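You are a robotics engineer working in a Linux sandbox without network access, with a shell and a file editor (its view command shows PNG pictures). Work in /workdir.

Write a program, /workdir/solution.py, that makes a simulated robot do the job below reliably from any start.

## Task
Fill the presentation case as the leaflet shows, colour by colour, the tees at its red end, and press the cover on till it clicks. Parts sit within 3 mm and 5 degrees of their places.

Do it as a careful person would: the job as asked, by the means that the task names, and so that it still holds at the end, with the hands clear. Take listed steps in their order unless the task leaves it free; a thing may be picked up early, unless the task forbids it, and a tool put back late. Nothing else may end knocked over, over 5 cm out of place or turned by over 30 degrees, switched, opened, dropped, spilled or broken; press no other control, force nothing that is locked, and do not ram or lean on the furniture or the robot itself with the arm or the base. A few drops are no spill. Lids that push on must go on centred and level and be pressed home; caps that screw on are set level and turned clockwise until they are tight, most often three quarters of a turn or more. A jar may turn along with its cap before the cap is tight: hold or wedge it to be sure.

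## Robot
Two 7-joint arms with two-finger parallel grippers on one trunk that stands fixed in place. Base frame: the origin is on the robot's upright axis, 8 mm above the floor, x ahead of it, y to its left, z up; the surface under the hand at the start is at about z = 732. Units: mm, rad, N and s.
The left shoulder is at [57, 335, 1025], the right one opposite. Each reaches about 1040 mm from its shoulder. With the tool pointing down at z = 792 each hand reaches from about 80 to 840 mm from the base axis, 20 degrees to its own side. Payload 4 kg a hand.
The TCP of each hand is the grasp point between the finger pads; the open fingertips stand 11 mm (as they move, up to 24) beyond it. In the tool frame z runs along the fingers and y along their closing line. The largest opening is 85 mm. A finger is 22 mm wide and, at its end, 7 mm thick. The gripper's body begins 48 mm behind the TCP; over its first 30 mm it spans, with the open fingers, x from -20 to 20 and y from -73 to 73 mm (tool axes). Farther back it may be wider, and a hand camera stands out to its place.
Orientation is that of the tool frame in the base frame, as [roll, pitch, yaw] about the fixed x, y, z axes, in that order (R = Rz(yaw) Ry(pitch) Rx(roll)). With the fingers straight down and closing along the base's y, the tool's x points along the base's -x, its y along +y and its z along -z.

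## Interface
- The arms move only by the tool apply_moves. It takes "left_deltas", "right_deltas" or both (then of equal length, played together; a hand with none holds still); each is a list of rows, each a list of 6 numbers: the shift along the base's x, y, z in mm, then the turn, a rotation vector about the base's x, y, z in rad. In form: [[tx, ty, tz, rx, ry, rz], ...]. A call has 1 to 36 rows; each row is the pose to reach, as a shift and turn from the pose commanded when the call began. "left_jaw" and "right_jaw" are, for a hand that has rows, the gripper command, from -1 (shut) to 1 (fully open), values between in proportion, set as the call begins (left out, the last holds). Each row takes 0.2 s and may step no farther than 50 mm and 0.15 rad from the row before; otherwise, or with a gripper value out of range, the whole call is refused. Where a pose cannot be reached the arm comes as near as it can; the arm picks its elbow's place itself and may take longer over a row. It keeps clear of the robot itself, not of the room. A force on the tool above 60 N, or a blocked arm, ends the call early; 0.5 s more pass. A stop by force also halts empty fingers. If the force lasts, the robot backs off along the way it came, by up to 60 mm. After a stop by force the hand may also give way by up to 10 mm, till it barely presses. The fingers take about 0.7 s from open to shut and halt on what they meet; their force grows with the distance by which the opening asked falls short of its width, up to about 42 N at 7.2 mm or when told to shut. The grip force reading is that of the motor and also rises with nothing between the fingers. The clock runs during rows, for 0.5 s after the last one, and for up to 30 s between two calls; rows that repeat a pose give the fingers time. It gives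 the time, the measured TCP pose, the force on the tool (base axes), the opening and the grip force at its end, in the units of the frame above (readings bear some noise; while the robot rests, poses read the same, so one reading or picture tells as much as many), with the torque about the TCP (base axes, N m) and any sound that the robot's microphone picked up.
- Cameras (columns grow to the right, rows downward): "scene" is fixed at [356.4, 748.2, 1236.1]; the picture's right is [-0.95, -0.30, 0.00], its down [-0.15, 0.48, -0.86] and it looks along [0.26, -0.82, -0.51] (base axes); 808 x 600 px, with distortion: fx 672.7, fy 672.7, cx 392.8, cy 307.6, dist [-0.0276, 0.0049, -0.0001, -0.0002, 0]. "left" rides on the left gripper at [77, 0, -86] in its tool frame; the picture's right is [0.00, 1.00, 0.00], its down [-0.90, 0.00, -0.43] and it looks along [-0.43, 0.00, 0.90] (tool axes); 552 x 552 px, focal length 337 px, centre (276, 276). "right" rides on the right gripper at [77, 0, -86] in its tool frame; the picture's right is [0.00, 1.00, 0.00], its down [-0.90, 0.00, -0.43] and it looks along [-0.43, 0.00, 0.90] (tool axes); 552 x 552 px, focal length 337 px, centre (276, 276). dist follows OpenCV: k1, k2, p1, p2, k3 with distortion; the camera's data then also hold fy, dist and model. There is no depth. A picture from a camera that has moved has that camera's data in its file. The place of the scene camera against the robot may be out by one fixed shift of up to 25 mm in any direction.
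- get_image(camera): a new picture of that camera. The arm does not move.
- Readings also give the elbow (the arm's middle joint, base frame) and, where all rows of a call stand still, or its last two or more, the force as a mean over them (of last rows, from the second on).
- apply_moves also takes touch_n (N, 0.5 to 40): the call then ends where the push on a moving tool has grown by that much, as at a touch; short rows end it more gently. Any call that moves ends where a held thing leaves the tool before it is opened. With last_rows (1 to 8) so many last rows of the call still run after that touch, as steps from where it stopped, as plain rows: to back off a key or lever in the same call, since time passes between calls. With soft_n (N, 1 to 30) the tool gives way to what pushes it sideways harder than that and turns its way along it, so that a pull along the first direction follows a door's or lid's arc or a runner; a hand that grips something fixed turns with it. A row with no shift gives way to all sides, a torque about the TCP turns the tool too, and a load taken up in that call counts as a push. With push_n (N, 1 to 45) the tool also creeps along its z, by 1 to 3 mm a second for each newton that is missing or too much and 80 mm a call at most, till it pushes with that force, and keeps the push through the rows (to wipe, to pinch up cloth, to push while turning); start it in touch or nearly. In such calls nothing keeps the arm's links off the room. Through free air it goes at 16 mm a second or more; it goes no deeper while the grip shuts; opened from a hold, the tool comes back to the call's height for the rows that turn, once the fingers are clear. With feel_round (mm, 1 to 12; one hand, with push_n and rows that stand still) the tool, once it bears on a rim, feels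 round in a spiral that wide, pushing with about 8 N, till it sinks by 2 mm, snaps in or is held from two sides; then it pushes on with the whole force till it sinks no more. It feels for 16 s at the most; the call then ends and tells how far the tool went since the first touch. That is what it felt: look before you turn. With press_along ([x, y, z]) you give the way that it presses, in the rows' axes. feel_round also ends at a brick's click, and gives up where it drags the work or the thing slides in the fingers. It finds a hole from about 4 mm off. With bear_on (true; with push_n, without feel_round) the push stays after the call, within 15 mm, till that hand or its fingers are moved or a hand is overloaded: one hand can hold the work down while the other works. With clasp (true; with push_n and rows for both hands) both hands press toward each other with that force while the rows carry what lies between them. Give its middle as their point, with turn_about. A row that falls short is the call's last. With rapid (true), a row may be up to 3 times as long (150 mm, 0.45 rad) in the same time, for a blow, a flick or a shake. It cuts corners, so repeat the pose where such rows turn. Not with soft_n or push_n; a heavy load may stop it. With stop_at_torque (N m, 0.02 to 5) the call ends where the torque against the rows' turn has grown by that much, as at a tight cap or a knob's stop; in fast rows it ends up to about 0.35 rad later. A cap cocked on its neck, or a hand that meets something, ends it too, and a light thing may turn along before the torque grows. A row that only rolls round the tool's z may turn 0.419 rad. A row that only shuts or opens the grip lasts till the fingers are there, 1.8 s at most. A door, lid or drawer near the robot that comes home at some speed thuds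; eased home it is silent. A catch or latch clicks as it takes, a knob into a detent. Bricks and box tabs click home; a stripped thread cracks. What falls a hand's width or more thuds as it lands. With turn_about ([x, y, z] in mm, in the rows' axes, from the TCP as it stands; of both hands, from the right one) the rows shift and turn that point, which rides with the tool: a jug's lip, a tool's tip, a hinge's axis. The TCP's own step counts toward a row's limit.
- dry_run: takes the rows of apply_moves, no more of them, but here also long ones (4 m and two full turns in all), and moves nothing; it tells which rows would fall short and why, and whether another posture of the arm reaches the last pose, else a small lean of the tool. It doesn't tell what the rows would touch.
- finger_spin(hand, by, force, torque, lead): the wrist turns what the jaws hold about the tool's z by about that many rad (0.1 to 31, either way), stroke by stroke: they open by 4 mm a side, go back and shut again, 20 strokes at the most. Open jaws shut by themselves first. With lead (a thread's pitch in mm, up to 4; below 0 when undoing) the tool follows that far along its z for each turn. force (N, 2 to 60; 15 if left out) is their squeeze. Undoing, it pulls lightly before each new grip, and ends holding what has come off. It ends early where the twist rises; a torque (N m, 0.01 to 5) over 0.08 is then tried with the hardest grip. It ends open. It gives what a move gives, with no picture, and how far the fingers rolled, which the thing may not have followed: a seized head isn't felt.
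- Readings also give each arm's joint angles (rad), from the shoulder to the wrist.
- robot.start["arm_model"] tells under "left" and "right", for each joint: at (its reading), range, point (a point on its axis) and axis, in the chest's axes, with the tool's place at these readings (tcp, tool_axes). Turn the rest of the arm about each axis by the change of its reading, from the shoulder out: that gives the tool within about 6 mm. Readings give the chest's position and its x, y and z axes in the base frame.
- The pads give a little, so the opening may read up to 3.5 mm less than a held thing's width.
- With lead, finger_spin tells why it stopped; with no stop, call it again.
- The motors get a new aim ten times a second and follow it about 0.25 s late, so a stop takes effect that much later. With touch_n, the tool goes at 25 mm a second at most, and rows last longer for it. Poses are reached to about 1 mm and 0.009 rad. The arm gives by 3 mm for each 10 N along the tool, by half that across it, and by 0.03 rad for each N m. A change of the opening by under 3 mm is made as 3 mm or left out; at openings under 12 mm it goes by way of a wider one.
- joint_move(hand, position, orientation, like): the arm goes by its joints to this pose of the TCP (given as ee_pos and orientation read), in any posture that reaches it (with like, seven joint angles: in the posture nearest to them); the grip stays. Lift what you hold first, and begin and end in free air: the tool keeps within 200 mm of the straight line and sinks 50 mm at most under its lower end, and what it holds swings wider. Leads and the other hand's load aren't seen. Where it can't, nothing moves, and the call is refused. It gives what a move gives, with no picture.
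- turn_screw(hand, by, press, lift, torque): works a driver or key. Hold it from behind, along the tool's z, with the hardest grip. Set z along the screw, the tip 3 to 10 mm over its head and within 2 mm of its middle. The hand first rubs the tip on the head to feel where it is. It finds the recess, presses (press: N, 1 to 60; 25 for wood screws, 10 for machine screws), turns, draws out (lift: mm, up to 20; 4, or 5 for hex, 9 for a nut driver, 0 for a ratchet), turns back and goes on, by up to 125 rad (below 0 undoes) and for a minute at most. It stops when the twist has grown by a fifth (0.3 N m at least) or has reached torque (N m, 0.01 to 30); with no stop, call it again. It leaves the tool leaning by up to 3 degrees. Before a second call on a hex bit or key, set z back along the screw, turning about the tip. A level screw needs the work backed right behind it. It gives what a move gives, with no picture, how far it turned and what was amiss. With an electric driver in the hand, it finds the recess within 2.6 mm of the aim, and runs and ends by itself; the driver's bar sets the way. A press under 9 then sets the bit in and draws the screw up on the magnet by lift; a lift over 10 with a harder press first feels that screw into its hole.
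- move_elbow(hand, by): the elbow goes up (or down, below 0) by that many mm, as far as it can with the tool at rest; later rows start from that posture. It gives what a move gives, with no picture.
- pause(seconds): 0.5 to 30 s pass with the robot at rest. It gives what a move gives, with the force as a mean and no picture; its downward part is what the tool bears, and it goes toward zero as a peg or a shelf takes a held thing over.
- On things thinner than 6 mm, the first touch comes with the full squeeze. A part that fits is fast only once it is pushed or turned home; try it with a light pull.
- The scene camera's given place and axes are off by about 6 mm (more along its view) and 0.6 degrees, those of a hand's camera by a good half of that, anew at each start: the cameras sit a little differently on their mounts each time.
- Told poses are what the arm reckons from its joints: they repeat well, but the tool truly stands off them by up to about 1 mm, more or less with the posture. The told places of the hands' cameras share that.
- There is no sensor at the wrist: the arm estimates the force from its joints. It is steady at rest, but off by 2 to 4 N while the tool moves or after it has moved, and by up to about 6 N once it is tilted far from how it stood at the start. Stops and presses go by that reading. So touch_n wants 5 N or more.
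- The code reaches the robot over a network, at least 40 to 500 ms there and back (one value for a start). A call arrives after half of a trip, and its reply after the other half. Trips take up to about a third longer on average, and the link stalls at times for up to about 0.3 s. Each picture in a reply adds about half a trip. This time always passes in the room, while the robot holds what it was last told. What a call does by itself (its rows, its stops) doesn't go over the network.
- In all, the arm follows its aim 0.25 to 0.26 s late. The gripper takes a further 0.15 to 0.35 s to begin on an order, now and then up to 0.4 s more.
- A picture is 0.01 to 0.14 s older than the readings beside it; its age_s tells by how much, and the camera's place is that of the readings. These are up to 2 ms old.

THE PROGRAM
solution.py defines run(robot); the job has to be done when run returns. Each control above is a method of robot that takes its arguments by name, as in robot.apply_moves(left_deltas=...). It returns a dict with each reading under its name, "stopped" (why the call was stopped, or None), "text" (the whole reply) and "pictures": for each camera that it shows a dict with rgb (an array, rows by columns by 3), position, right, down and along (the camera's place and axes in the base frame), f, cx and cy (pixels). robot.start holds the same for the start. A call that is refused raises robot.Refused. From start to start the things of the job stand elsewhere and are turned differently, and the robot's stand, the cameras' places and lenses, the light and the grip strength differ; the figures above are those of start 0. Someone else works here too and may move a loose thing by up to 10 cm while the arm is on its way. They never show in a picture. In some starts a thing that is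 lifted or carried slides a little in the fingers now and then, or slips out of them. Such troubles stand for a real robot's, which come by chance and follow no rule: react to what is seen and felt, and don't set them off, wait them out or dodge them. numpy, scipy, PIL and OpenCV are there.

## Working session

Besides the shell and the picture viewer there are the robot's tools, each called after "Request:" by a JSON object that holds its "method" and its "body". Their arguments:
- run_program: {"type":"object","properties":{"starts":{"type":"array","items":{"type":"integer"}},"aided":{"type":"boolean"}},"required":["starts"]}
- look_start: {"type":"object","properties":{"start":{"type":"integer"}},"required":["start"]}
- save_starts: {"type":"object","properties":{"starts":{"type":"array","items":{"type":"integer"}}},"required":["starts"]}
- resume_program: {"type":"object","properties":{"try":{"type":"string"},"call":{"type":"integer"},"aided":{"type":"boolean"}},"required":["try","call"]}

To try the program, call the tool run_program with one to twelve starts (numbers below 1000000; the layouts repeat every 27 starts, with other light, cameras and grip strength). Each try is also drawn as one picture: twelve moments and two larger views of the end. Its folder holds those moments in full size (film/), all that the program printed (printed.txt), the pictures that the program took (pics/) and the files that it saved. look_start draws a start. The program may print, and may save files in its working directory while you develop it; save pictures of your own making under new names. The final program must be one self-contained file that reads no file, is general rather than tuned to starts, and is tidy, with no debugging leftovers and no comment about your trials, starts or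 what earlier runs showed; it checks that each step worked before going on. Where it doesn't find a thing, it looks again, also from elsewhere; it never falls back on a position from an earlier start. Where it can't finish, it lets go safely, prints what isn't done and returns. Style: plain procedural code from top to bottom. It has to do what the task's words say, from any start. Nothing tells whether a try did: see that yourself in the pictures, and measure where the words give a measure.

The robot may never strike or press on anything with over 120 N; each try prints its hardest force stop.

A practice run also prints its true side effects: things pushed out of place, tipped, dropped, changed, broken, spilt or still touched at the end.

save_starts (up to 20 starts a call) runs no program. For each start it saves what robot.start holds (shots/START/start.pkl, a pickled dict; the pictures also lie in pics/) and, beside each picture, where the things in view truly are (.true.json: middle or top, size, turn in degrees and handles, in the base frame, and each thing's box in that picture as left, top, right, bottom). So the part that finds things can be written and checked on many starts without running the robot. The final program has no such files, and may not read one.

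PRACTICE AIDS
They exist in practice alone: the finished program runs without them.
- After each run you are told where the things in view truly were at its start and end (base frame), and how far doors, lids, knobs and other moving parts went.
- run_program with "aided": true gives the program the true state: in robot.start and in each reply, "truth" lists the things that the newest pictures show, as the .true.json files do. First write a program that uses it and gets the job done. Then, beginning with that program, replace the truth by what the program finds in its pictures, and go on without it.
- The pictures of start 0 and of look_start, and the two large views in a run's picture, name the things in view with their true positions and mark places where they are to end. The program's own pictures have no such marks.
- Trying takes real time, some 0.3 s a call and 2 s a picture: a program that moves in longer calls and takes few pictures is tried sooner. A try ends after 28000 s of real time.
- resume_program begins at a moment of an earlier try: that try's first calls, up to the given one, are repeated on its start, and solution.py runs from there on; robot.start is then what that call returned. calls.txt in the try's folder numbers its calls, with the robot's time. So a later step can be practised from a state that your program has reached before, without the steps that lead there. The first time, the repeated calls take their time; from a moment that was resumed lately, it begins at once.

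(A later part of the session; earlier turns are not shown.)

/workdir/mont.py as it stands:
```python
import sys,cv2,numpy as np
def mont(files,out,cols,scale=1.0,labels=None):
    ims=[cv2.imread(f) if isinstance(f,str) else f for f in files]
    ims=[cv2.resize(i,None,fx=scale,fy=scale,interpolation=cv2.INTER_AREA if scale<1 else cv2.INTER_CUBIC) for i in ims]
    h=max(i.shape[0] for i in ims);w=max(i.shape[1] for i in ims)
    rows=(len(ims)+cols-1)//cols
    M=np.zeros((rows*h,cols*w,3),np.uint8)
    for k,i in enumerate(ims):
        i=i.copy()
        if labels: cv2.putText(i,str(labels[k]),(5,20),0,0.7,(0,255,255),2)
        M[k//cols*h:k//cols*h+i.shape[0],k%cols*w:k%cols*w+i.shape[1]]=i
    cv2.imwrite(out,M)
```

View /workdir/tmp/a.jpg

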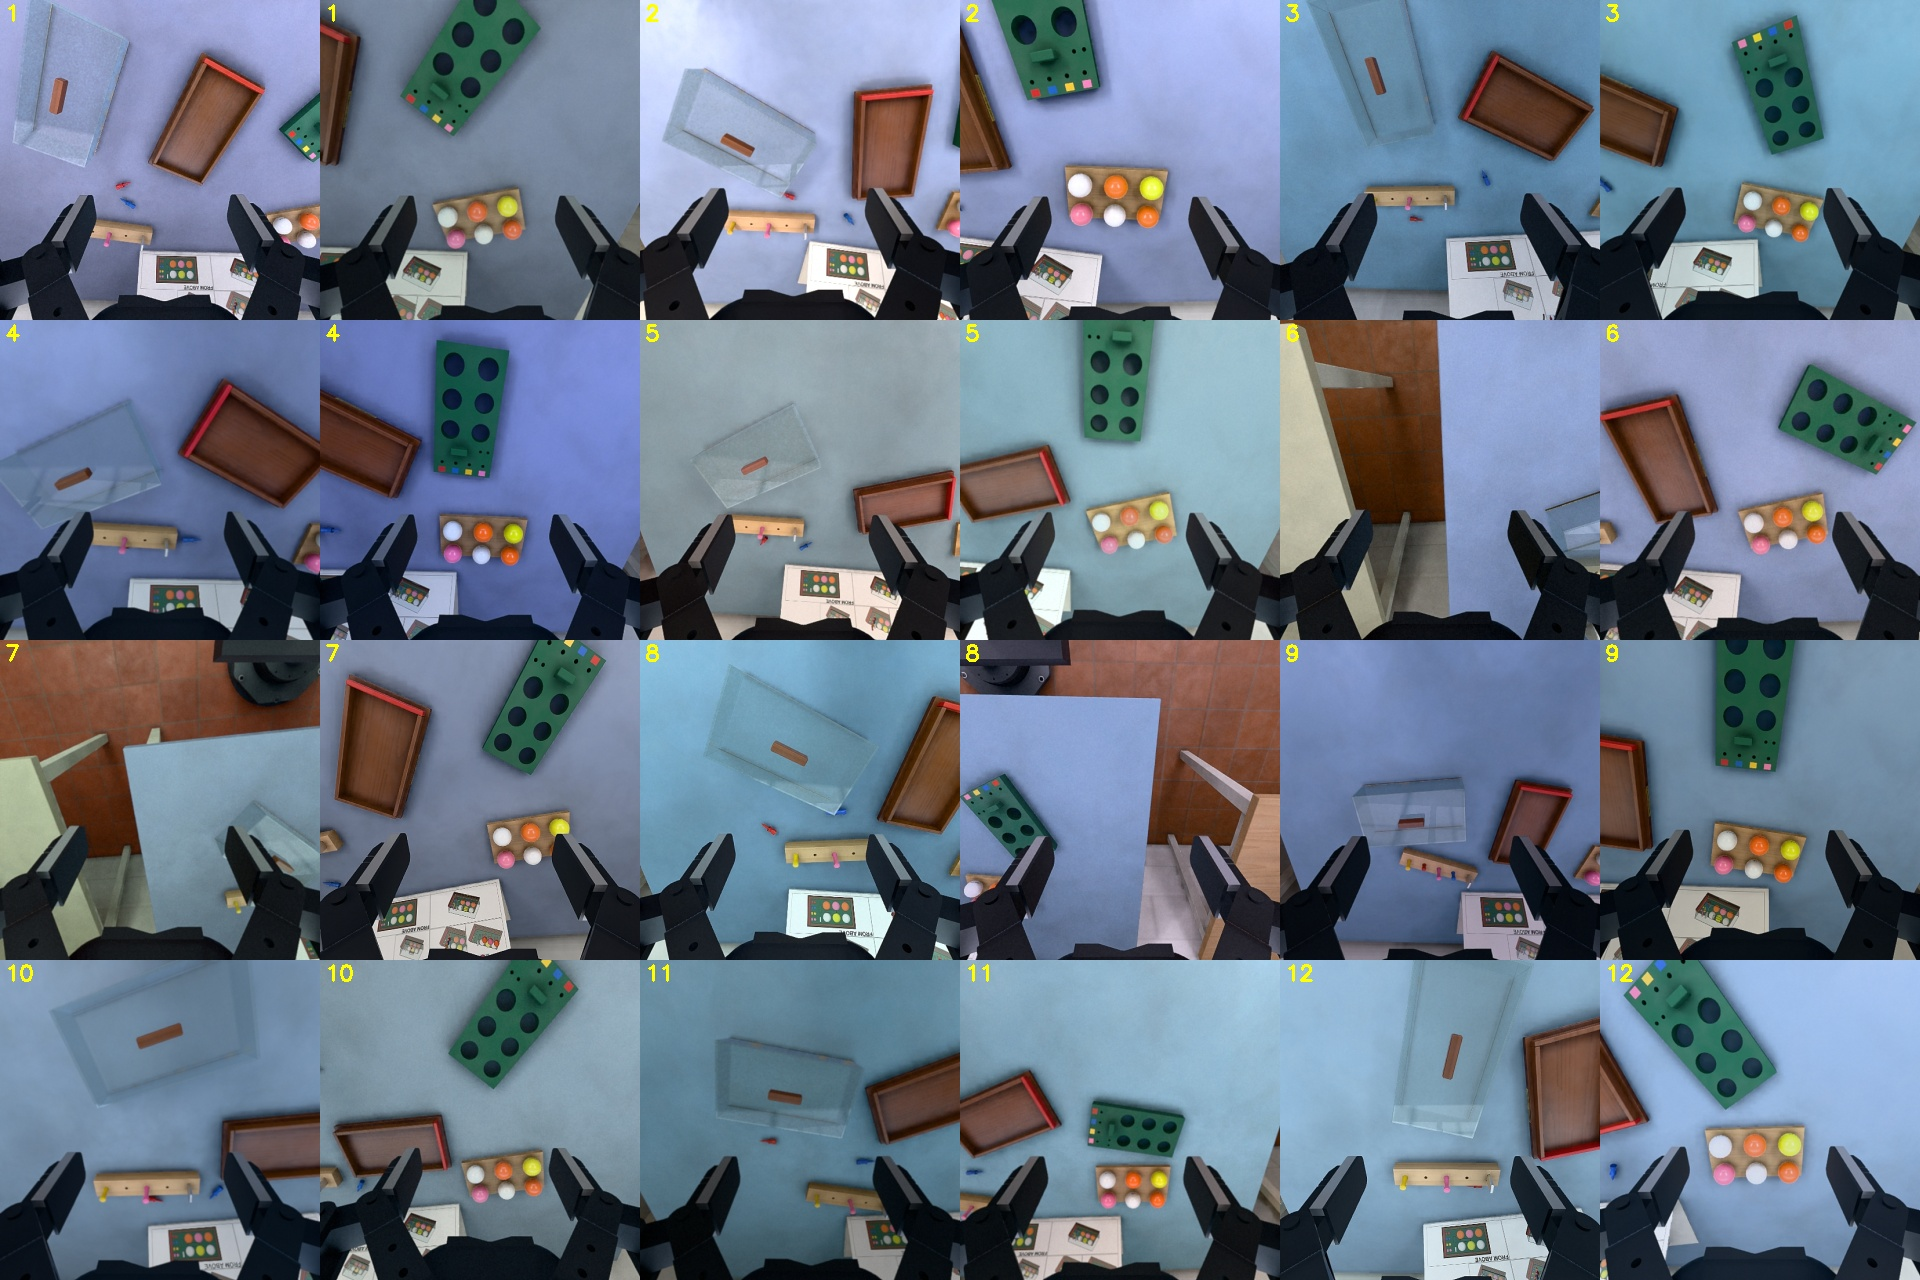

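```bash
cd /workdir; mkdir -p src; cat > src/a_base.py <<'E'
"""Fills the golf gift case in the leaflet's order and presses its cover on.

Poses are 4 x 4 matrices in the base frame; lengths are in mm and angles in rad.
"""
import itertools

import cv2
import numpy as np
from scipy.ndimage import gaussian_filter1d
from scipy.optimize import least_squares
from scipy.spatial.transform import Rotation

HANDS = ("left", "right")
OTHER = {"left": "right", "right": "left"}
SIDE = {"left": 1.0, "right": -1.0}
UP = np.array([0.0, 0.0, 1.0])

# What the program knows in this run: the robot, its readings and the things found.
W = {}


# ------------------------------------------------------------------ geometry

def norm(v):
    return float(np.linalg.norm(v))


def unit(v):
    v = np.asarray(v, float)
    return v / np.maximum(np.linalg.norm(v, axis=-1, keepdims=True), 1e-12)


def wrap(angle):
    return (angle + np.pi) % (2 * np.pi) - np.pi


def turn(vector):
    return cv2.Rodrigues(np.asarray(vector, float))[0]


def turn_of(matrix):
    return Rotation.from_matrix(matrix).as_rotvec()


def heading(yaw):
    return np.array([np.cos(yaw), np.sin(yaw), 0.0])


def bearing(v):
    return float(np.arctan2(v[1], v[0]))


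def angle_between(a, b):
    return float(np.arccos(np.clip(unit(a) @ unit(b), -1, 1)))


def swing(a, b):
    """The shortest turn that takes direction a to direction b."""
    return turn(unit(np.cross(a, b)) * angle_between(a, b))


def frame(origin=(0, 0, 0), axes=None):
    pose = np.eye(4)
    pose[:3, 3] = origin
    if axes is not None:
        pose[:3, :3] = axes
    return pose


def level(origin, yaw):
    return frame(origin, turn(UP * yaw))


def inverse(pose):
    return frame(-pose[:3, :3].T @ pose[:3, 3], pose[:3, :3].T)


def carry(pose, points):
    return np.asarray(points, float) @ pose[:3, :3].T + pose[:3, 3]


def shifted(pose, shift):
    return frame(pose[:3, 3] + shift, pose[:3, :3])


def nudged(pose, change):
    """The pose after a shift and a turn (six numbers) in its own axes."""
    return pose @ frame(change[:3], turn(change[3:6]))


def tool_axes(yaw, lean=0.0, toward=None):
    """Fingers down, the camera looking along yaw, the fingertips leaning toward a bearing."""
    upright = turn(UP * yaw) @ np.diag([-1.0, 1.0, -1.0])
    return turn(np.cross(heading(yaw if toward is None else toward), UP) * lean) @ upright


def yaw_and_lean(axes):
    """Splits the tool's axes into the yaw of tool_axes and the lean as a rotation vector."""
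    lean = swing(-UP, axes[:, 2])
    return bearing(-(lean.T @ axes)[:, 0]), turn_of(lean)

E
cat > src/b_arm.py <<'E'

# ------------------------------------------------------------------ the arms

def command(name, **arguments):
    reply = getattr(W["robot"], name)(**arguments)
    if "left_ee_pos" in reply:
        W["reading"] = reply
    return reply


def tcp(hand):
    axes = Rotation.from_euler("xyz", W["reading"][hand + "_orientation"]).as_matrix()
    return frame(W["reading"][hand + "_ee_pos"], axes)


def opening(hand):
    return W["reading"][hand + "_grip_width"]


def force(hand):
    return np.array(W["reading"][hand + "_contact_force"], float)


def finger_reach(width):
    """How far the fingertips stand beyond the TCP at an opening."""
    return np.sqrt(57.1 ** 2 - (width / 2 - 5.5) ** 2) - 32.6


def learn_arm(hand):
    """Link lengths and the zero of the last joint, from the robot's own arm model."""
    start = W["robot"].start
    model = start["arm_model"][hand]
    points = np.array(model["point"]) + start["chest position"]
    axes, tool = np.array(model["axis"]), np.array(model["tool_axes"]).T
    shoulder, elbow, wrist = points[[1, 3, 5]]
    hinge = axes[5] * np.sign(axes[5] @ np.cross(wrist - elbow, tool[:, 2]) * model["at"][5])
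    sense = np.sign(axes[6] @ tool[:, 2])
    return {"shoulder": np.r_[points[0, :2], shoulder[2]], "upper": norm(elbow - shoulder),
            "lower": norm(wrist - elbow), "sense": sense,
            "hand": norm(np.add(model["tcp"], start["chest position"]) - wrist),
            "zero": model["at"][6] + sense * bearing(hinge @ tool)}


def posture(hand, pose):
    """Spare reach, the wrist's bend and the last joint's angle at a pose, with the elbow up and out."""
    arm = W["arms"][hand]
    span = pose[:3, 3] - pose[:3, 2] * arm["hand"] - arm["shoulder"]
    spare = arm["upper"] + arm["lower"] - norm(span)
    length, way = norm(span) + min(spare, 0.0), unit(span)
    along = (arm["upper"] ** 2 - arm["lower"] ** 2 + length ** 2) / (2 * length)
    out = turn(-way * SIDE[hand] * 0.6) @ unit(UP - way * way[2])
    forearm = way * (length - along) - out * np.sqrt(max(arm["upper"] ** 2 - along ** 2, 0.0))
    hinge = np.cross(forearm, pose[:3, 2]) * np.sign(W["reading"][hand + "_joint angles"][5])
    roll = wrap(arm["zero"] - arm["sense"] * bearing(hinge @ pose[:3, :3]))
    return spare, angle_between(forearm, pose[:3, 2]), roll


def rows_to(hand, poses):
    now = tcp(hand)
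    return [[float(x) for x in np.r_[p[:3, 3] - now[:3, 3], turn_of(p[:3, :3] @ now[:3, :3].T)]]
            for p in poses]


def play(hand, poses, width=None, **options):
    """Runs the hand through the poses; tells whether it got through without a stop."""
    if width is not None:
        options[hand + "_jaw"] = float(np.clip(width / 42.5 - 1, -1, 1))
    for first in range(0, len(poses), 22):
        rows = rows_to(hand, poses[first:first + 22])
        lead = int(max(norm(rows[0][:3]) / 49, norm(rows[0][3:]) / 0.147))
        if lead > 2:
            return False
        rows = [[x * k / (lead + 1) for x in rows[0]] for k in range(1, lead + 1)] + rows
        if command("apply_moves", **{hand + "_deltas": rows}, **options)["stopped"]:
            return False
    return True


def between(a, b, step=35.0, winding=0, angle_step=0.12):
    """Poses from a (left out) to b; winding adds whole turns about the vertical."""
    (yaw_a, lean_a), (yaw_b, lean_b) = yaw_and_lean(a[:3, :3]), yaw_and_lean(b[:3, :3])
    spin = wrap(yaw_b - yaw_a) + 2 * np.pi * winding
    shift, tip = b[:3, 3] - a[:3, 3], lean_b - lean_a
    count = int(max(norm(shift) / step, (abs(spin) + norm(tip)) / angle_step)) + 1
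    return [frame(a[:3, 3] + shift * u, turn(lean_a + tip * u) @ tool_axes(yaw_a + spin * u))
            for u in np.arange(1, count + 1) / count]


def winding_to(hand, a, b):
    """The whole turns to add between two poses so that the last joint stays within its range."""
    rolls = np.unwrap([posture(hand, p)[2] for p in [tcp(hand), a] + between(a, b, 60.0, 0, 0.3)])
    now = W["reading"][hand + "_joint angles"][6]
    end = rolls[-1] + 2 * np.pi * round((now - rolls[0]) / (2 * np.pi))
    return -int(W["arms"][hand]["sense"] * round(end / (2 * np.pi)))


def line(hand, goal, step=35.0, width=None, **options):
    return play(hand, between(tcp(hand), goal, step) + [goal], width, **options)


def jaws(hand, width, rows=4):
    play(hand, [tcp(hand)] * rows, width)
    return opening(hand)

E
cat > src/dev.py <<'E'

# ---- development only
import pickle
LOG=[]
_command=command
def command(name,**a):
    r=_command(name,**a)
    W['ncall']=W.get('ncall',0)+1
    LOG.append((W['ncall'],name,a,{k:v for k,v in r.items() if k!='pictures'}))
    if name!='get_image':
        extra=[l for l in r['text'].split('\n') if not l.startswith(('left_','right_','chest','t:','left joints','right joints'))]
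        if extra or r['stopped']: print('  [%d]'%W['ncall'],r['stopped'],extra)
    return r
def dump(name,x): pickle.dump(x,open(name+'.pkl','wb'))
np.set_printoptions(precision=2,suppress=True,linewidth=200)
E
cat > src/x1.py <<'E'
def go(hand,goal,width=None):
    a=tcp(hand)
    ok=play(hand,between(a,goal,35,winding_to(hand,a,goal))+[goal],width)
    e=inverse(goal)@tcp(hand)
    print(hand,'err',e[:3,3],turn_of(e[:3,:3])*1000,'pred',np.array(posture(hand,goal)),'j',W['reading'][hand+'_joint angles'])
V=[]
def snap(hand,tag):
    r=command('get_image',camera=hand)
    V.append(dict(r['pictures'][hand],hand=hand,tag=tag,tool=tcp(hand),other=tcp(OTHER[hand]),width=opening(hand),owidth=opening(OTHER[hand])))
def run(robot):
    W.update(robot=robot,reading=robot.start); W['arms']={h:learn_arm(h) for h in HANDS}; print(W['arms'])
    T={t['name']:t for t in robot.start['truth']}
    c=np.array(T['green insert']['centre']); yaw=np.radians(T['green insert']['yaw']); c=c+heading(yaw)*25
    for y,l,d in [(0,0,90),(1.57,0,90),(3.14,0,90),(-1.57,0,90),(0,0.4,90),(0,-0.45,100),(1.57,0.3,90),(1.57,-0.6,90),(0,0,200),(0,0,60)]:
        R=tool_axes(y,l)
        p=frame(c,R)@frame([d*0.25,0,-d])
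        go('left',p); snap('left','cal')
    go('left',frame([480,120,950],tool_axes(-1.57,0.785)@turn([0,0,np.pi])),20)
    go('right',frame([480,-120,950],tool_axes(1.57,0.785)@turn([0,0,np.pi])),10)
    snap('left','h');snap('right','h')
    P=np.array([480,0,870.])
    RL,RR=tcp('left')[:3,:3],tcp('right')[:3,:3]
    go('right',frame(P,RR)@frame([0,0,-19]))
    for d in [100,60,30,15,8,4,2]:
        go('left',frame(P,RL)@frame([0,0,-24.5-11-d])); print(d,force('left'),tcp('right')[:3,3])
        snap('left','h');snap('right','h')
    command('get_image',camera='scene')
    go('left',frame(P,RL)@frame([0,0,-200]))
    go('right',frame([480,-60,900],tool_axes(0)))
    go('left',frame([480,130,900],tool_axes(-1.57,1.1)),85); snap('left','g')
    go('right',frame([480,-60,900],tool_axes(1.57)),10); snap('left','g')
    jaws('right',45); snap('left','g')
    jaws('right',85); snap('left','g')
    go('left',frame([480,300,1000],tool_axes(0)))
    for w in [85,50,25,10,0]:
        go('right',frame([360,-100,732+32],tool_axes(0)),w)
        line('right',shifted(tcp('right'),[0,0,-30]),2,touch_n=6)
        print(w,opening('right'),tcp('right')[:3,3],force('right'))
        jaws('right',None);print(tcp('right')[:3,3],force('right'))
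    dump('views',V);dump('log',LOG)
E
cat src/a_base.py src/b_arm.py src/dev.py src/x1.py > solution.py
```

```text
(no output)
```

Request:
{"method": "run_program", "body": {"starts": [0], "aided": true}}

```text
start 0: the program ran to its end; ended at 98 s after 76 calls; force stops 0; side effects: none; picture: runs/004_start0/film.png
truly, at the start (base frame, mm): presentation case middle [502.0, -27.0, 747.0], turned -76.0 degrees; green insert middle [507.0, 278.0, 752.0], turned -84.0 degrees; white lake ball middle [734.0, 282.0, 759.0], turned 87.0 degrees; yellow lake ball middle [657.0, 328.0, 759.0], turned 86.0 degrees; white lake ball middle [689.0, 205.0, 759.0], turned 87.0 degrees; orange lake ball middle [673.0, 266.0, 759.0], turned 87.0 degrees; pink lake ball middle [750.0, 220.0, 759.0], turned 84.0 degrees; orange lake ball middle [718.0, 344.0, 759.0], turned 89.0 degrees; pitch mark repairer middle [739.0, -124.0, 762.0], turned -78.0 degrees; red castle tee middle [672.0, -226.0, 738.0], turned 151.0 degrees; blue castle tee middle [679.0, -167.0, 738.0], turned -112.0 degrees; yellow castle tee middle [775.0, -292.0, 760.0], turned -78.0 degrees; pink castle tee middle [758.0, -209.0, 763.0], turned -78.0 degrees; clear cover middle [497.0, -330.0, 776.0], turned -121.0 degrees; ball rest middle [703.0, 274.0, 737.0], turned -76.0 degrees
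truly, at the end (base frame, mm): presentation case middle [502.0, -27.0, 747.0], turned -76.0 degrees; green insert middle [507.0, 278.0, 752.0], turned -84.0 degrees; white lake ball middle [734.0, 282.0, 759.0], turned 87.0 degrees; yellow lake ball middle [657.0, 328.0, 759.0], turned 86.0 degrees; white lake ball middle [689.0, 205.0, 759.0], turned 87.0 degrees; orange lake ball middle [673.0, 266.0, 759.0], turned 87.0 degrees; pink lake ball middle [750.0, 220.0, 759.0], turned 84.0 degrees; orange lake ball middle [718.0, 344.0, 759.0], turned 89.0 degrees; pitch mark repairer middle [739.0, -124.0, 762.0], turned -78.0 degrees; red castle tee middle [672.0, -226.0, 738.0], turned 151.0 degrees; blue castle tee middle [679.0, -167.0, 738.0], turned -112.0 degrees; yellow castle tee middle [775.0, -292.0, 760.0], turned -78.0 degrees; pink castle tee middle [758.0, -209.0, 763.0], turned -78.0 degrees; clear cover middle [497.0, -330.0, 776.0], turned -121.0 degrees; ball rest middle [703.0, 274.0, 737.0], turned -76.0 degrees; tee block middle [757.0, -209.0, 744.0], turned -78.0 degrees
ed pose now lies on the row's line, as far along as the tool got ["stopped in row 14 (right hand): the force on the tool changed by as much as was asked; the commanded pose now lies on the row's line, as far along as the tool got"]
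85 85.2 [360.  -99.4 742.8] [ 0.  -0.1  1. ]
[360.2 -99.5 742.8] [ 0.3 -0.2  0.9]
right err [ 0.1 -0.2  0. ] [-3.59 -1.   -1.59] pred [353.92   0.72   1.53] j [-0.127, 1.442, -1.574, 2.063, 1.459, 1.511, 1.21]
  [66] stopped in row 9 (right hand): the force on the tool changed by as much as was asked; the commanded pose now lies on the row's line, as far along as the tool got ["stopped in row 9 (right hand): the force on the tool changed by as much as was asked; the commanded pose now lies on the row's line, as far along as the tool got"]
50 50.1 [ 360.  -100.4  752.9] [ 0.4  0.6 -0.4]
[ 360.1 -100.4  752.9] [ 0.5  0.6 -0.3]
right err [0.  0.  0.4] [ 8.6   3.99 -1.61] pred [353.92   0.72   1.53] j [-0.119, 1.442, -1.571, 2.051, 1.449, 1.518, 1.216]
  [69] stopped in row 6 (right hand): the force on the tool changed by as much as was asked; the commanded pose now lies on the row's line, as far along as the tool got ["stopped in row 6 (right hand): the force on the tool changed by as much as was asked; the commanded pose now lies on the row's line, as far along as the tool got"]
25 25.2 [360.2 -99.4 755.7] [ 0.4 -0.4  1.3]
[360.4 -99.4 755.7] [ 0.6 -0.3  0.8]
right err [ 0.6 -1.  -0.2] [-3.59 -2.   -1.6 ] pred [353.92   0.72   1.53] j [-0.129, 1.436, -1.569, 2.065, 1.456, 1.504, 1.211]
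  [72] stopped in row 7 (right hand): the force on the tool changed by as much as was asked; the commanded pose now lies on the row's line, as far along as the tool got ["stopped in row 7 (right hand): the force on the tool changed by as much as was asked; the commanded pose now lies on the row's line, as far along as the tool got"]
10 9.9 [ 359.3 -100.8  756.3] [-0.9  0.7  0.4]
[ 359.5 -100.8  756.3] [-0.4  0.7 -0.1]
right err [0.  0.5 0.2] [-1.59 -2.01  6.59] pred [353.92   0.72   1.53] j [-0.126, 1.431, -1.562, 2.061, 1.454, 1.496, 1.204]
  [75] stopped in row 6 (right hand): the force on the tool changed by as much as was asked; the commanded pose now lies on the row's line, as far along as the tool got ["stopped in row 6 (right hand): the force on the tool changed by as much as was asked; the commanded pose now lies on the row's line, as far along as the tool got"]
0 0.0 [360.  -99.6 755.8] [ 0.3 -0.9  0.3]
[360.2 -99.5 755.8] [ 0.3 -0.8 -0.2]
```

```bash
cd /workdir; head -42 runs/004_start0/printed.txt | cut -c1-260; python3 -c "
from mont import *;import pickle,glob
V=pickle.load(open('runs/004_start0/views.pkl','rb'))
H=[v['rgb'][::-1,::-1,::-1].copy() for v in V if v['tag']=='h'][-2:]+[v['rgb'][::-1,::-1,::-1].copy() for v in V if v['tag']=='g']
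mont(H,'tmp/a.jpg',3,0.9)"
```

```text
{'left': {'shoulder': array([  59.9,  330. , 1025. ]), 'upper': 420.8512088612791, 'lower': 314.42102347012354, 'sense': np.float64(1.0), 'hand': 309.50008077543373, 'zero': np.float64(4.712307204560126)}, 'right': {'shoulder': array([  59.9, -330. , 1025. ]),
left err [ 0.01 -0.24  0.4 ] [-0.41 -0.    0.41] pred [283.14   0.94   2.29] j [-0.464, 0.84, -1.058, 1.82, 0.86, 1.025, 2.192]
left err [-0.26 -0.4  -0.2 ] [-1.6  -2.   -4.59] pred [257.67   0.98   0.72] j [-0.194, 0.702, -0.642, 1.731, 0.524, 0.887, 0.892]
left err [-0.41 -0.1   0.  ] [1.59 3.   1.4 ] pred [240.4    1.    -0.76] j [0.014, 0.644, -0.227, 1.686, 0.187, 0.831, -0.319]
left err [-0.24  0.1  -0.1 ] [-0.59 -0.    4.59] pred [264.97   0.97  -2.33] j [0.246, 0.586, 0.19, 1.784, -0.148, 0.785, -1.55]
  [10] None ['left hand out of reach, approached as far as the arm can: row 2 (row 2: joint 6, 7 at its end (1 is at the shoulder); short by 1.0 mm and 0.14 rad)']
left err [-37.21  15.76   4.59] [ -132.86   240.75 -1014.68] pred [438.46   0.71   1.28] j [0.876, 1.642, 2.128, 2.018, -1.522, 2.046, -3.058]
  [12] None ['left hand out of reach, approached as far as the arm can: row 1 (row 1: joint 6, 7 at its end (1 is at the shoulder); short by 2.0 mm and 0.105 rad)']
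left err [29.95 16.76 32.48] [ 301.86 -533.28 -997.62] pred [115.85   1.59   2.67] j [0.876, 1.641, 2.126, 2.018, -1.52, 2.044, -3.063]
  [14] None ['left hand out of reach, approached as far as the arm can: row 1 (row 1: joint 6, 7 at its end (1 is at the shoulder); short by 2.0 mm and 0.105 rad)']
left err [-63.12  21.13  14.01] [213.4  255.54 516.07] pred [225.97   1.25   0.46] j [0.878, 1.641, 2.128, 2.021, -1.518, 2.044, -3.063]
  [16] None ['left hand out of reach, approached as far as the arm can: row 1 (row 1: joint 6, 7 at its end (1 is at the shoulder); short by 0.0 mm and 0.105 rad)']
left err [11.78 21.13 10.95] [ -32.77 -620.84  565.28] pred [261.83   0.79   1.72] j [0.878, 1.641, 2.128, 2.021, -1.518, 2.044, -3.063]
  [18] None ['left hand out of reach, approached as far as the arm can: row 1 (row 1: joint 6, 7 at its end (1 is at the shoulder); short by 3.0 mm and 0.122 rad)']
left err [-28.89  16.36 115.4 ] [   70.78  -124.23 -1026.81] pred [264.52   1.18   2.39] j [0.878, 1.641, 2.128, 2.021, -1.518, 2.044, -3.063]
  [20] None ['left hand out of reach, approached as far as the arm can: row 1 (row 1: joint 6, 7 at its end (1 is at the shoulder); short by 1.0 mm and 0.105 rad)']
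left err [  7.21  17.46 -25.6 ] [   80.28  -121.94 -1035.91] pred [283.39   0.89   2.26] j [0.874, 1.635, 2.124, 2.03, -1.517, 2.046, -3.06]
  [22] None ['left hand out of reach, approached as far as the arm can: row 1 (row 1: joint 6, 7 at its end (1 is at the shoulder); short by 3.0 mm and 0.105 rad)']
left err [-186.26   -7.62  -26.79] [ -78.56 -792.9   561.4 ] pred [291.28   0.72   1.65] j [0.874, 1.635, 2.124, 2.028, -1.517, 2.046, -3.06]
right err [-0.42  0.8   0.14] [ 2.89 -1.    0.71] pred [291.12   0.72   1.65] j [-0.421, 0.579, -0.579, 1.855, -0.663, 0.843, 1.965]
right err [ 0.18 -1.24  0.41] [ 1.41 -0.01 -1.42] pred [296.07   0.43   1.64] j [-0.18, 0.747, -0.616, 1.88, -0.759, 0.522, 1.967]
  [27] None ['left hand out of reach, approached as far as the arm can: row 1 (row 1: joint 6, 7 at its end (1 is at the shoulder); short by 6.0 mm and 0.122 rad)']
left err [-234.83  135.46  166.49] [-1.06 -0.12 -0.99] pred [172.87   1.33   0.9 ] j [0.874, 1.635, 2.124, 2.028, -1.517, 2.044, -3.06]
100 [ 0.4 -0.5 -0.3] [479.1 -13.4 883.5]
  [30] None ['left hand out of reach, approached as far as the arm can: row 1 (row 1: joint 6, 7 at its end (1 is at the shoulder); short by 6.0 mm and 0.122 rad)']
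left err [-234.92  135.51  126.48] [-1.06 -0.12 -0.99] pred [188.02   1.23   0.87] j [0.874, 1.635, 2.124, 2.028, -1.517, 2.044, -3.06]
60 [ 0.5 -0.7 -0.3] [479.1 -13.4 883.5]
  [33] None ['left hand out of reach, approached as far as the arm can: row 1 (row 1: joint 6, 7 at its end (1 is at the shoulder); short by 5.0 mm and 0.122 rad)']
left err [-234.83  135.46   96.49] [-1.06 -0.12 -0.99] pred [197.72   1.17   0.84] j [0.874, 1.635, 2.124, 2.028, -1.517, 2.044, -3.06]
30 [ 0.5 -0.7 -0.5] [479.1 -13.4 883.5]
  [36] None ['left hand out of reach, approached as far as the arm can: row 1 (row 1: joint 6, 7 at its end (1 is at the shoulder); short by 5.0 mm and 0.122 rad)']
left err [-234.92  135.51   81.48] [-1.06 -0.12 -0.99] pred [202.     1.14   0.83] j [0.874, 1.635, 2.124, 2.028, -1.517, 2.044, -3.06]
15 [ 0.6 -0.7 -0.3] [479.1 -13.4 883.5]
  [39] None ['left hand out of reach, approached as far as the arm can: row 1 (row 1: joint 6, 7 at its end (1 is at the shoulder); short by 5.0 mm and 0.122 rad)']
left err [-234.83  135.46   74.49] [-1.06 -0.12 -0.99] pred [203.86   1.12   0.82] j [0.874, 1.635, 2.124, 2.028, -1.517, 2.044, -3.06]
8 [ 0.4 -0.8 -0.3] [479.1 -13.4 883.5]
  [42] None ['left hand out of reach, approached as far as the arm can: row 1 (row 1: joint 6, 7 at its end (1 is at the shoulder); short by 5.0 mm and 0.122 rad)']
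left err [-234.92  135.51   70.48] [-1.06 -0.12 -0.99] pred [204.89   1.12   0.82] j [0.874, 1.635, 2.124, 2.028, -1.517, 2.044, -3.06]
4 [ 0.3 -0.6 -0.4] [479.1 -13.4 883.5]
  [45] None ['left hand out of reach, approached as far as the arm can: row 1 (row 1: joint 6, 7 at its end (1 is at the shoulder); short by 5.0 mm and 0.122 rad)']
left err [-234.83  135.46   68.49] [-1.06 -0.12 -0.99] pred [205.39   1.11   0.81] j [0.874, 1.635, 2.124, 2.028, -1.517, 2.044, -3.06]
2 [ 0.6 -0.7 -0.2] [479.1 -13.4 883.5]
```

View /workdir/tmp/a.jpg

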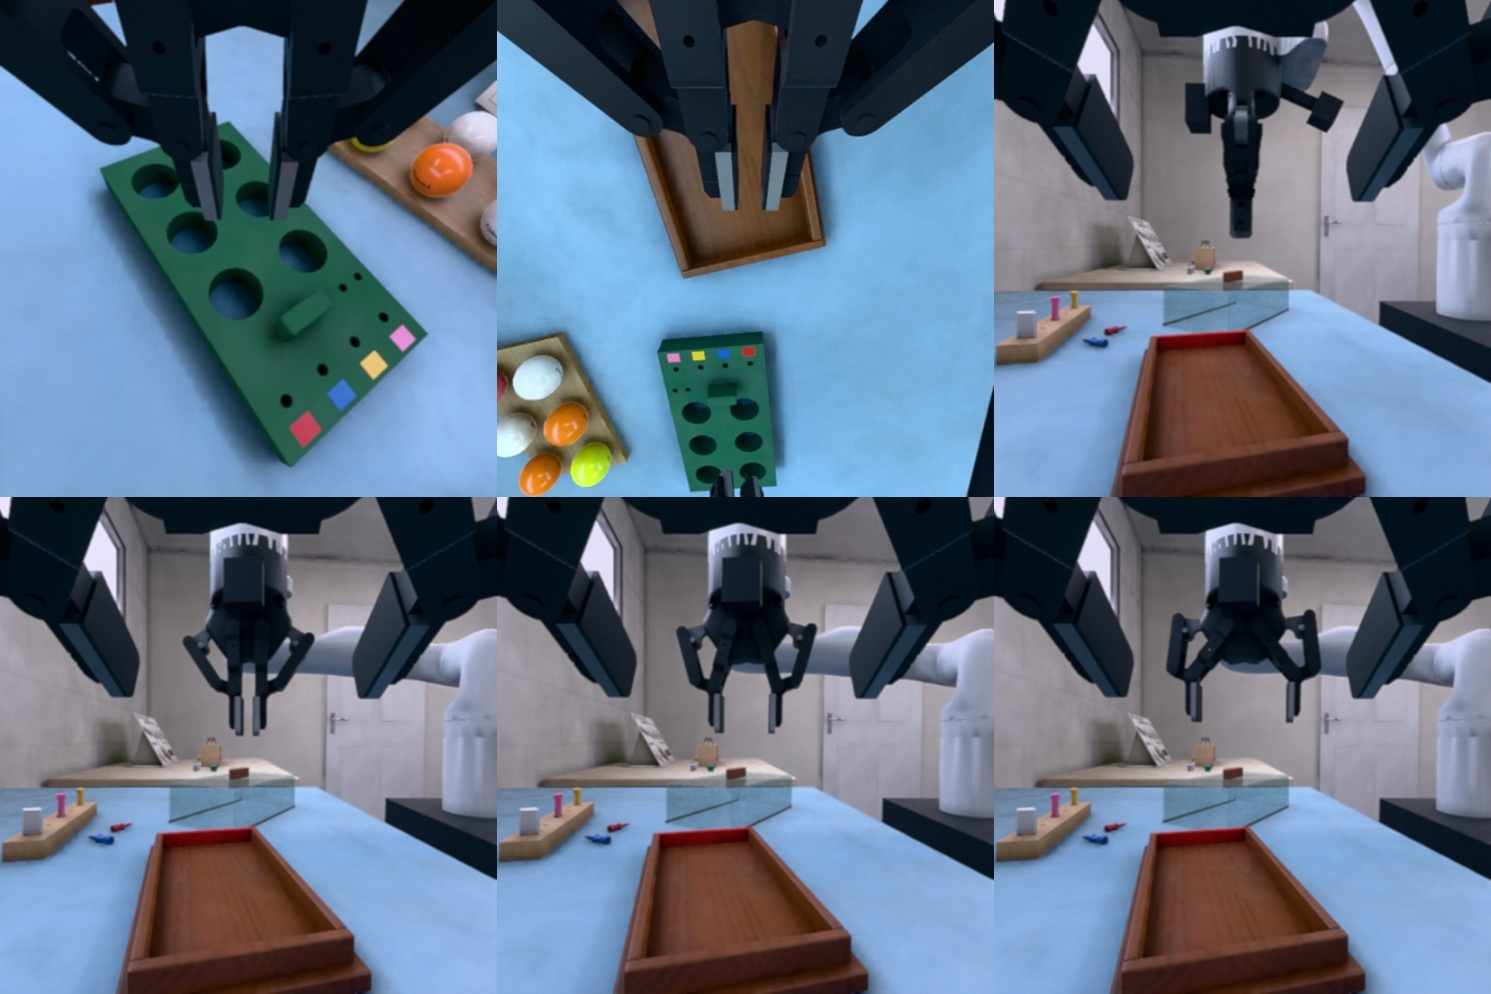

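```bash
cd /workdir; python3 - <<'E'
s=open('src/b_arm.py').read()
a=s.index('def learn_arm'); b=s.index('def rows_to')
s=s[:a]+'''def joints(hand):
    return np.array(W["reading"][hand + "_joint angles"], float)


def link_turn(spin, bend):
    c, s, cb, sb = np.cos(spin), np.sin(spin), np.cos(bend), np.sin(bend)
    return np.array([[c * cb, -s, c * sb], [s * cb, c, s * sb], [-sb, 0.0, cb]])


def learn_arm(hand):
    """Shoulder, link lengths, joint senses and ranges, from the robot's own arm model."""
    start = W["robot"].start
    model = start["arm_model"][hand]
    points = np.array(model["point"] + [model["tcp"]]) + start["chest position"]
    links = np.diff(points[[0, 1, 3, 5, 7]], axis=0)
    sense = np.ones(7)
    sense[::2] = np.sign(np.sum(np.array(model["axis"])[::2] * links, axis=1))
    W["arms"][hand] = arm = {"shoulder": np.r_[points[0, :2], points[1, 2]], "sense": sense, "flange": np.eye(3),
                             "links": np.linalg.norm(links[1:], axis=1), "range": np.array(model["range"])}
    arm["flange"] = arm_pose(hand, model["at"])[:3, :3].T @ np.array(model["tool_axes"]).T


def arm_pose(hand, angles):
    """The TCP's pose at these joint angles, good to a centimetre or two."""
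    arm = W["arms"][hand]
    angles = angles * arm["sense"]
    point, axes = arm["shoulder"], np.eye(3)
    for k, length in enumerate(arm["links"]):
        axes = axes @ link_turn(angles[2 * k], angles[2 * k + 1])
        point = point + axes[:, 2] * length
    return frame(point, axes @ link_turn(angles[6], 0.0) @ arm["flange"])


def wrist_span(hand, pose):
    arm = W["arms"][hand]
    return pose[:3, 3] - pose[:3, 2] * arm["links"][2] - arm["shoulder"]


def spare_reach(hand, pose):
    return W["arms"][hand]["links"][:2].sum() - norm(wrist_span(hand, pose))


def posture(hand, pose):
    """Joint angles for a pose with the elbow up and out and every joint off its ends, or None."""
    if spare_reach(hand, pose) < 5:
        return None
    arm = W["arms"][hand]
    span = wrist_span(hand, pose)
    upper, lower = arm["links"][:2]
    way = unit(span)
    along = (upper ** 2 - lower ** 2 + span @ span) / (2 * norm(span))
    for swivel in (0.5, 0.7, 0.3, 0.9, 0.1, 1.1, -0.1, 1.3, -0.3):
        out = turn(-way * SIDE[hand] * swivel) @ unit(UP - way * way[2])
        elbow = way * along + out * np.sqrt(max(upper ** 2 - along ** 2, 0.0))
        axes, angles = np.eye(3), []
        for link in (elbow, span - elbow, pose[:3, 2]):
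            angles += [bearing(link @ axes), angle_between(link, axes[:, 2])]
            axes = axes @ link_turn(*angles[-2:])
        angles = arm["sense"] * (angles + [bearing((axes.T @ pose[:3, :3] @ arm["flange"].T)[:, 0])])
        room = np.minimum(angles - arm["range"][:, 0], arm["range"][:, 1] - angles)
        if np.all(room > [0.2, 0.2, 0.2, 0.1, 0.3, 0.12, 0.2]):
            return angles
    return None


'''+s[b:]
a=s.index('def winding_to'); b=s.index('def line(')
s=s[:a]+s[b:]
a=s.index('def between'); b=s.index('def line(')
s=s[:a]+'''def between(a, b, step=35.0):
    """Poses along the straight way from a (left out) to b."""
    shift, spin = b[:3, 3] - a[:3, 3], turn_of(b[:3, :3] @ a[:3, :3].T)
    count = int(max(norm(shift) / step, norm(spin) / 0.1)) + 1
    return [frame(a[:3, 3] + shift * u, turn(spin * u) @ a[:3, :3]) for u in np.arange(1, count + 1) / count]


'''+s[b:]
s=s.replace("- 32.6","- 32.8")
open('src/b_arm.py','w').write(s)
s=open('src/x1.py').read()
a=s.index('def go'); b=s.index('V=[]')
s='''def go(hand,goal,width=None):
    t=W['reading']['t']
    q=posture(hand,goal)
    if width is not None: jaws(hand,width,1)
    d=inverse(goal)@tcp(hand)
    if norm(turn_of(d[:3,:3]))<0.05: line(hand,goal)
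    else:
      try: command('joint_move',hand=hand,position=goal[:3,3].tolist(),orientation=Rotation.from_matrix(goal[:3,:3]).as_euler('xyz').tolist(),like=q.tolist())
      except W['robot'].Refused as e: print('refused',e)
    e=inverse(goal)@tcp(hand)
    print(hand,'%.1f'%(W['reading']['t']-t),'err',e[:3,3],turn_of(e[:3,:3])*1000,'dq',joints(hand)-q,joints(hand)[6])
'''+s[b:]
s=s.replace("W['arms']={h:learn_arm(h) for h in HANDS}; print(W['arms'])","W['arms']={}; [learn_arm(h) for h in HANDS]")
s=s[:s.index("    go('right',frame([480,-60,900],tool_axes(0)))")]+"    dump('views',V);dump('log',LOG)\n"
open('src/x1.py','w').write(s)
E
cat src/a_base.py src/b_arm.py src/dev.py src/x1.py > solution.py; python3 -c "
from solution import *
import types
st=pickle.load(open('shots/0/start.pkl','rb'))
W.update(robot=types.SimpleNamespace(start=st),reading=st,arms={})
for h in HANDS:
    learn_arm(h); print(arm_pose(h,joints(h))[:3,3],tcp(h)[:3,3],posture(h,tcp(h)),joints(h))
"
```

```text
[ 498.29  243.7  1071.12] [ 484.8  245.6 1077.5] [-0.47  0.44 -1.05  1.41  0.38  1.51  2.58] [-0.54  0.58 -1.3   1.38  0.56  1.58  2.44]
[ 444.74 -140.52 1053.85] [ 437.3 -141.9 1056.3] [-0.26  0.43 -1.09  1.5   0.38  1.44  2.3 ] [-0.01  0.35 -0.67  1.48  0.22  1.39  2.47]
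```

Request:
{"method": "run_program", "body": {"starts": [0], "aided": true}}

```text
start 0: the program ran to its end; ended at 75 s after 50 calls; force stops 0; side effects: none; picture: runs/005_start0/film.png
truly, at the start (base frame, mm): presentation case middle [502.0, -27.0, 747.0], turned -76.0 degrees; green insert middle [507.0, 278.0, 752.0], turned -84.0 degrees; white lake ball middle [734.0, 282.0, 759.0], turned 87.0 degrees; yellow lake ball middle [657.0, 328.0, 759.0], turned 86.0 degrees; white lake ball middle [689.0, 205.0, 759.0], turned 87.0 degrees; orange lake ball middle [673.0, 266.0, 759.0], turned 87.0 degrees; pink lake ball middle [750.0, 220.0, 759.0], turned 84.0 degrees; orange lake ball middle [718.0, 344.0, 759.0], turned 89.0 degrees; pitch mark repairer middle [739.0, -124.0, 762.0], turned -78.0 degrees; red castle tee middle [672.0, -226.0, 738.0], turned 151.0 degrees; blue castle tee middle [679.0, -167.0, 738.0], turned -112.0 degrees; yellow castle tee middle [775.0, -292.0, 760.0], turned -78.0 degrees; pink castle tee middle [758.0, -209.0, 763.0], turned -78.0 degrees; clear cover middle [497.0, -330.0, 776.0], turned -121.0 degrees; ball rest middle [703.0, 274.0, 737.0], turned -76.0 degrees
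truly, at the end (base frame, mm): presentation case middle [502.0, -27.0, 747.0], turned -76.0 degrees; green insert middle [507.0, 278.0, 752.0], turned -84.0 degrees; white lake ball middle [734.0, 282.0, 759.0], turned 87.0 degrees; yellow lake ball middle [657.0, 328.0, 759.0], turned 86.0 degrees; white lake ball middle [689.0, 205.0, 759.0], turned 87.0 degrees; orange lake ball middle [673.0, 266.0, 759.0], turned 87.0 degrees; pink lake ball middle [750.0, 220.0, 759.0], turned 84.0 degrees; orange lake ball middle [718.0, 344.0, 759.0], turned 89.0 degrees; pitch mark repairer middle [739.0, -124.0, 762.0], turned -78.0 degrees; red castle tee middle [672.0, -226.0, 738.0], turned 151.0 degrees; blue castle tee middle [679.0, -167.0, 738.0], turned -112.0 degrees; yellow castle tee middle [775.0, -292.0, 760.0], turned -78.0 degrees; pink castle tee middle [758.0, -209.0, 763.0], turned -78.0 degrees; clear cover middle [497.0, -330.0, 776.0], turned -121.0 degrees; tee block middle [757.0, -209.0, 744.0], turned -78.0 degrees; ball rest middle [703.0, 274.0, 737.0], turned -76.0 degrees
left 2.2 err [ 0.21 -0.04  0.2 ] [-0.41 -0.    0.41] dq [-0.11  0.15 -0.25 -0.02  0.22  0.14 -0.18] 2.194
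left 4.9 err [-0.06 -0.1   0.3 ] [-0.41 -3.   -0.59] dq [ 0.02  0.01  0.03 -0.02  0.   -0.    0.01] 0.813
left 5.2 err [ 0.39 -0.4  -0.3 ] [-4.59 -2.    1.4 ] dq [ 0.01  0.02  0.01 -0.02 -0.   -0.    0.01] -0.665
left 5.4 err [-0.44  0.2  -0.1 ] [-3.59  0.   -1.41] dq [ 0.05 -0.01  0.09 -0.01 -0.06 -0.03  0.05] -2.197
left 10.9 err [-0.09  0.26  0.18] [-1.21  0.   -1.47] dq [ 0.03  0.01  0.05 -0.02  0.02 -0.02 -0.  ] 1.267
left 5.1 err [ 0.08 -0.34  0.28] [2.9  0.   1.43] dq [-0.    0.02 -0.01 -0.02  0.01  0.   -0.  ] 2.723
left 7.3 err [ 0.24 -0.23 -0.04] [ 0.12 -0.   -1.52] dq [ 0.    0.02  0.   -0.02  0.01  0.   -0.  ] 0.517
left 4.8 err [ 0.46 -0.16  0.54] [ 0.99 -3.   -3.8 ] dq [ 0.    0.02 -0.01 -0.02  0.02 -0.   -0.02] 1.827
left 2.7 err [ 0.11 -0.14  0.1 ] [-1.6 -3.  -1.6] dq [ 0.02  0.03  0.02 -0.02  0.02 -0.   -0.01] 2.463
left 2.0 err [ 0.21 -0.74  0.6 ] [-1.61  5.    5.6 ] dq [-0.02  0.04 -0.04 -0.03  0.05  0.03 -0.03] 2.313
left 6.1 err [ 0.07 -0.1  -0.07] [ 2.89 -5.    0.72] dq [ 0.01  0.02  0.   -0.02  0.03 -0.01 -0.01] 1.758
right 4.6 err [-0.14  0.   -0.14] [-0.65  0.01  4.24] dq [ 0.01  0.03  0.   -0.02  0.02 -0.   -0.01] 1.759
right 2.0 err [-0.29 -0.18 -0.09] [ 0.12 -1.01 -2.12] dq [-0.04  0.06 -0.08 -0.02  0.16 -0.03 -0.13] 1.698
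left 1.0 err [ 0.03 -0.07 -0.2 ] [-0.    2.   -0.01] dq [ 0.02  0.02  0.02 -0.02  0.01  0.    0.01] 1.703
100 [-1.5 -2.7 -0.2] [479.7 -13.4 883.2]
left 1.5 err [-0.32 -0.13  0.04] [-0.59  2.   -1.42] dq [-0.    0.03 -0.01 -0.02  0.04 -0.01 -0.03] 1.7
60 [-1.  -1.  -0.1] [479.7 -13.3 883.3]
left 1.4 err [0.13 0.38 0.51] [-2.    2.   -0.01] dq [-0.02  0.04 -0.04 -0.02  0.08 -0.02 -0.06] 1.696
30 [-0.9 -2.2 -0.2] [479.7 -13.3 883.3]
left 1.4 err [-0.31  0.43  0.01] [-0.59  2.   -1.42] dq [-0.03  0.05 -0.05 -0.02  0.1  -0.02 -0.08] 1.696
15 [-1.1 -1.   0.9] [479.7 -13.2 883.2]
left 1.3 err [ 0.49 -0.75 -0.13] [-0.59  2.   -1.42] dq [-0.03  0.05 -0.06 -0.02  0.12 -0.02 -0.09] 1.695
8 [-1.7 -1.9 -1.8] [479.7 -13.3 883.2]
left 1.3 err [-0.35  0.56  0.11] [ 3.49 -8.97  3.63] dq [-0.02  0.04 -0.05 -0.02  0.13 -0.03 -0.1 ] 1.688
4 [-2.5 -1.9 -0.5] [479.7 -13.3 883.2]
left 1.3 err [ 0.44 -0.43  0.02] [-0.59  2.   -1.42] dq [-0.03  0.05 -0.06 -0.02  0.13 -0.02 -0.1 ] 1.693
2 [-1.4 -1.3 -0.9] [479.6 -13.3 883.2]
left 2.3 err [ 0.17 -0.19 -0.54] [0. 0. 0.] dq [ 0.05  0.    0.07 -0.02 -0.03  0.02  0.04] 1.71
```

```bash
cd /workdir; cat > t1.py <<'E'
from solution import *
V=[v for v in pickle.load(open('runs/005_start0/views.pkl','rb')) if v['tag']=='cal']
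def cam(v): return frame(v['position'],np.c_[v['right'],v['down'],v['along']])
for v in V[:4]: M=inverse(v['tool'])@cam(v); print(M[:3,3],turn_of(M[:3,:3])*1000)
def proj(C,P):
    q=carry(inverse(C),P); return q[...,:2]/q[...,2:]*336.8+275.5
P0=level([507,278,753],np.radians(-84))
ims=[]
for v in [V[0],V[2]]:
    g=np.stack(np.meshgrid(np.arange(-120,120,.2),np.arange(65,-65,-.2)),-1); g=np.dstack([g,g[...,:1]*0])
    uv=proj(cam(v),carry(P0,g)).astype(np.float32)
    im=cv2.remap(v['rgb'][...,::-1].copy(),uv[...,0],uv[...,1],cv2.INTER_CUBIC); ims.append(im)
cv2.imwrite('tmp/a.jpg',np.vstack(ims))
E
python3 t1.py
```

```text
[ 76.5   0.8 -85.7] [-348.02 -348.51 1540.85]
[ 76.94   0.62 -85.63] [-349.27 -350.   1540.78]
[ 76.63   0.76 -85.55] [-349.83 -349.45 1540.88]
[ 76.9    0.28 -85.7 ] [-349.01 -349.24 1541.09]
```

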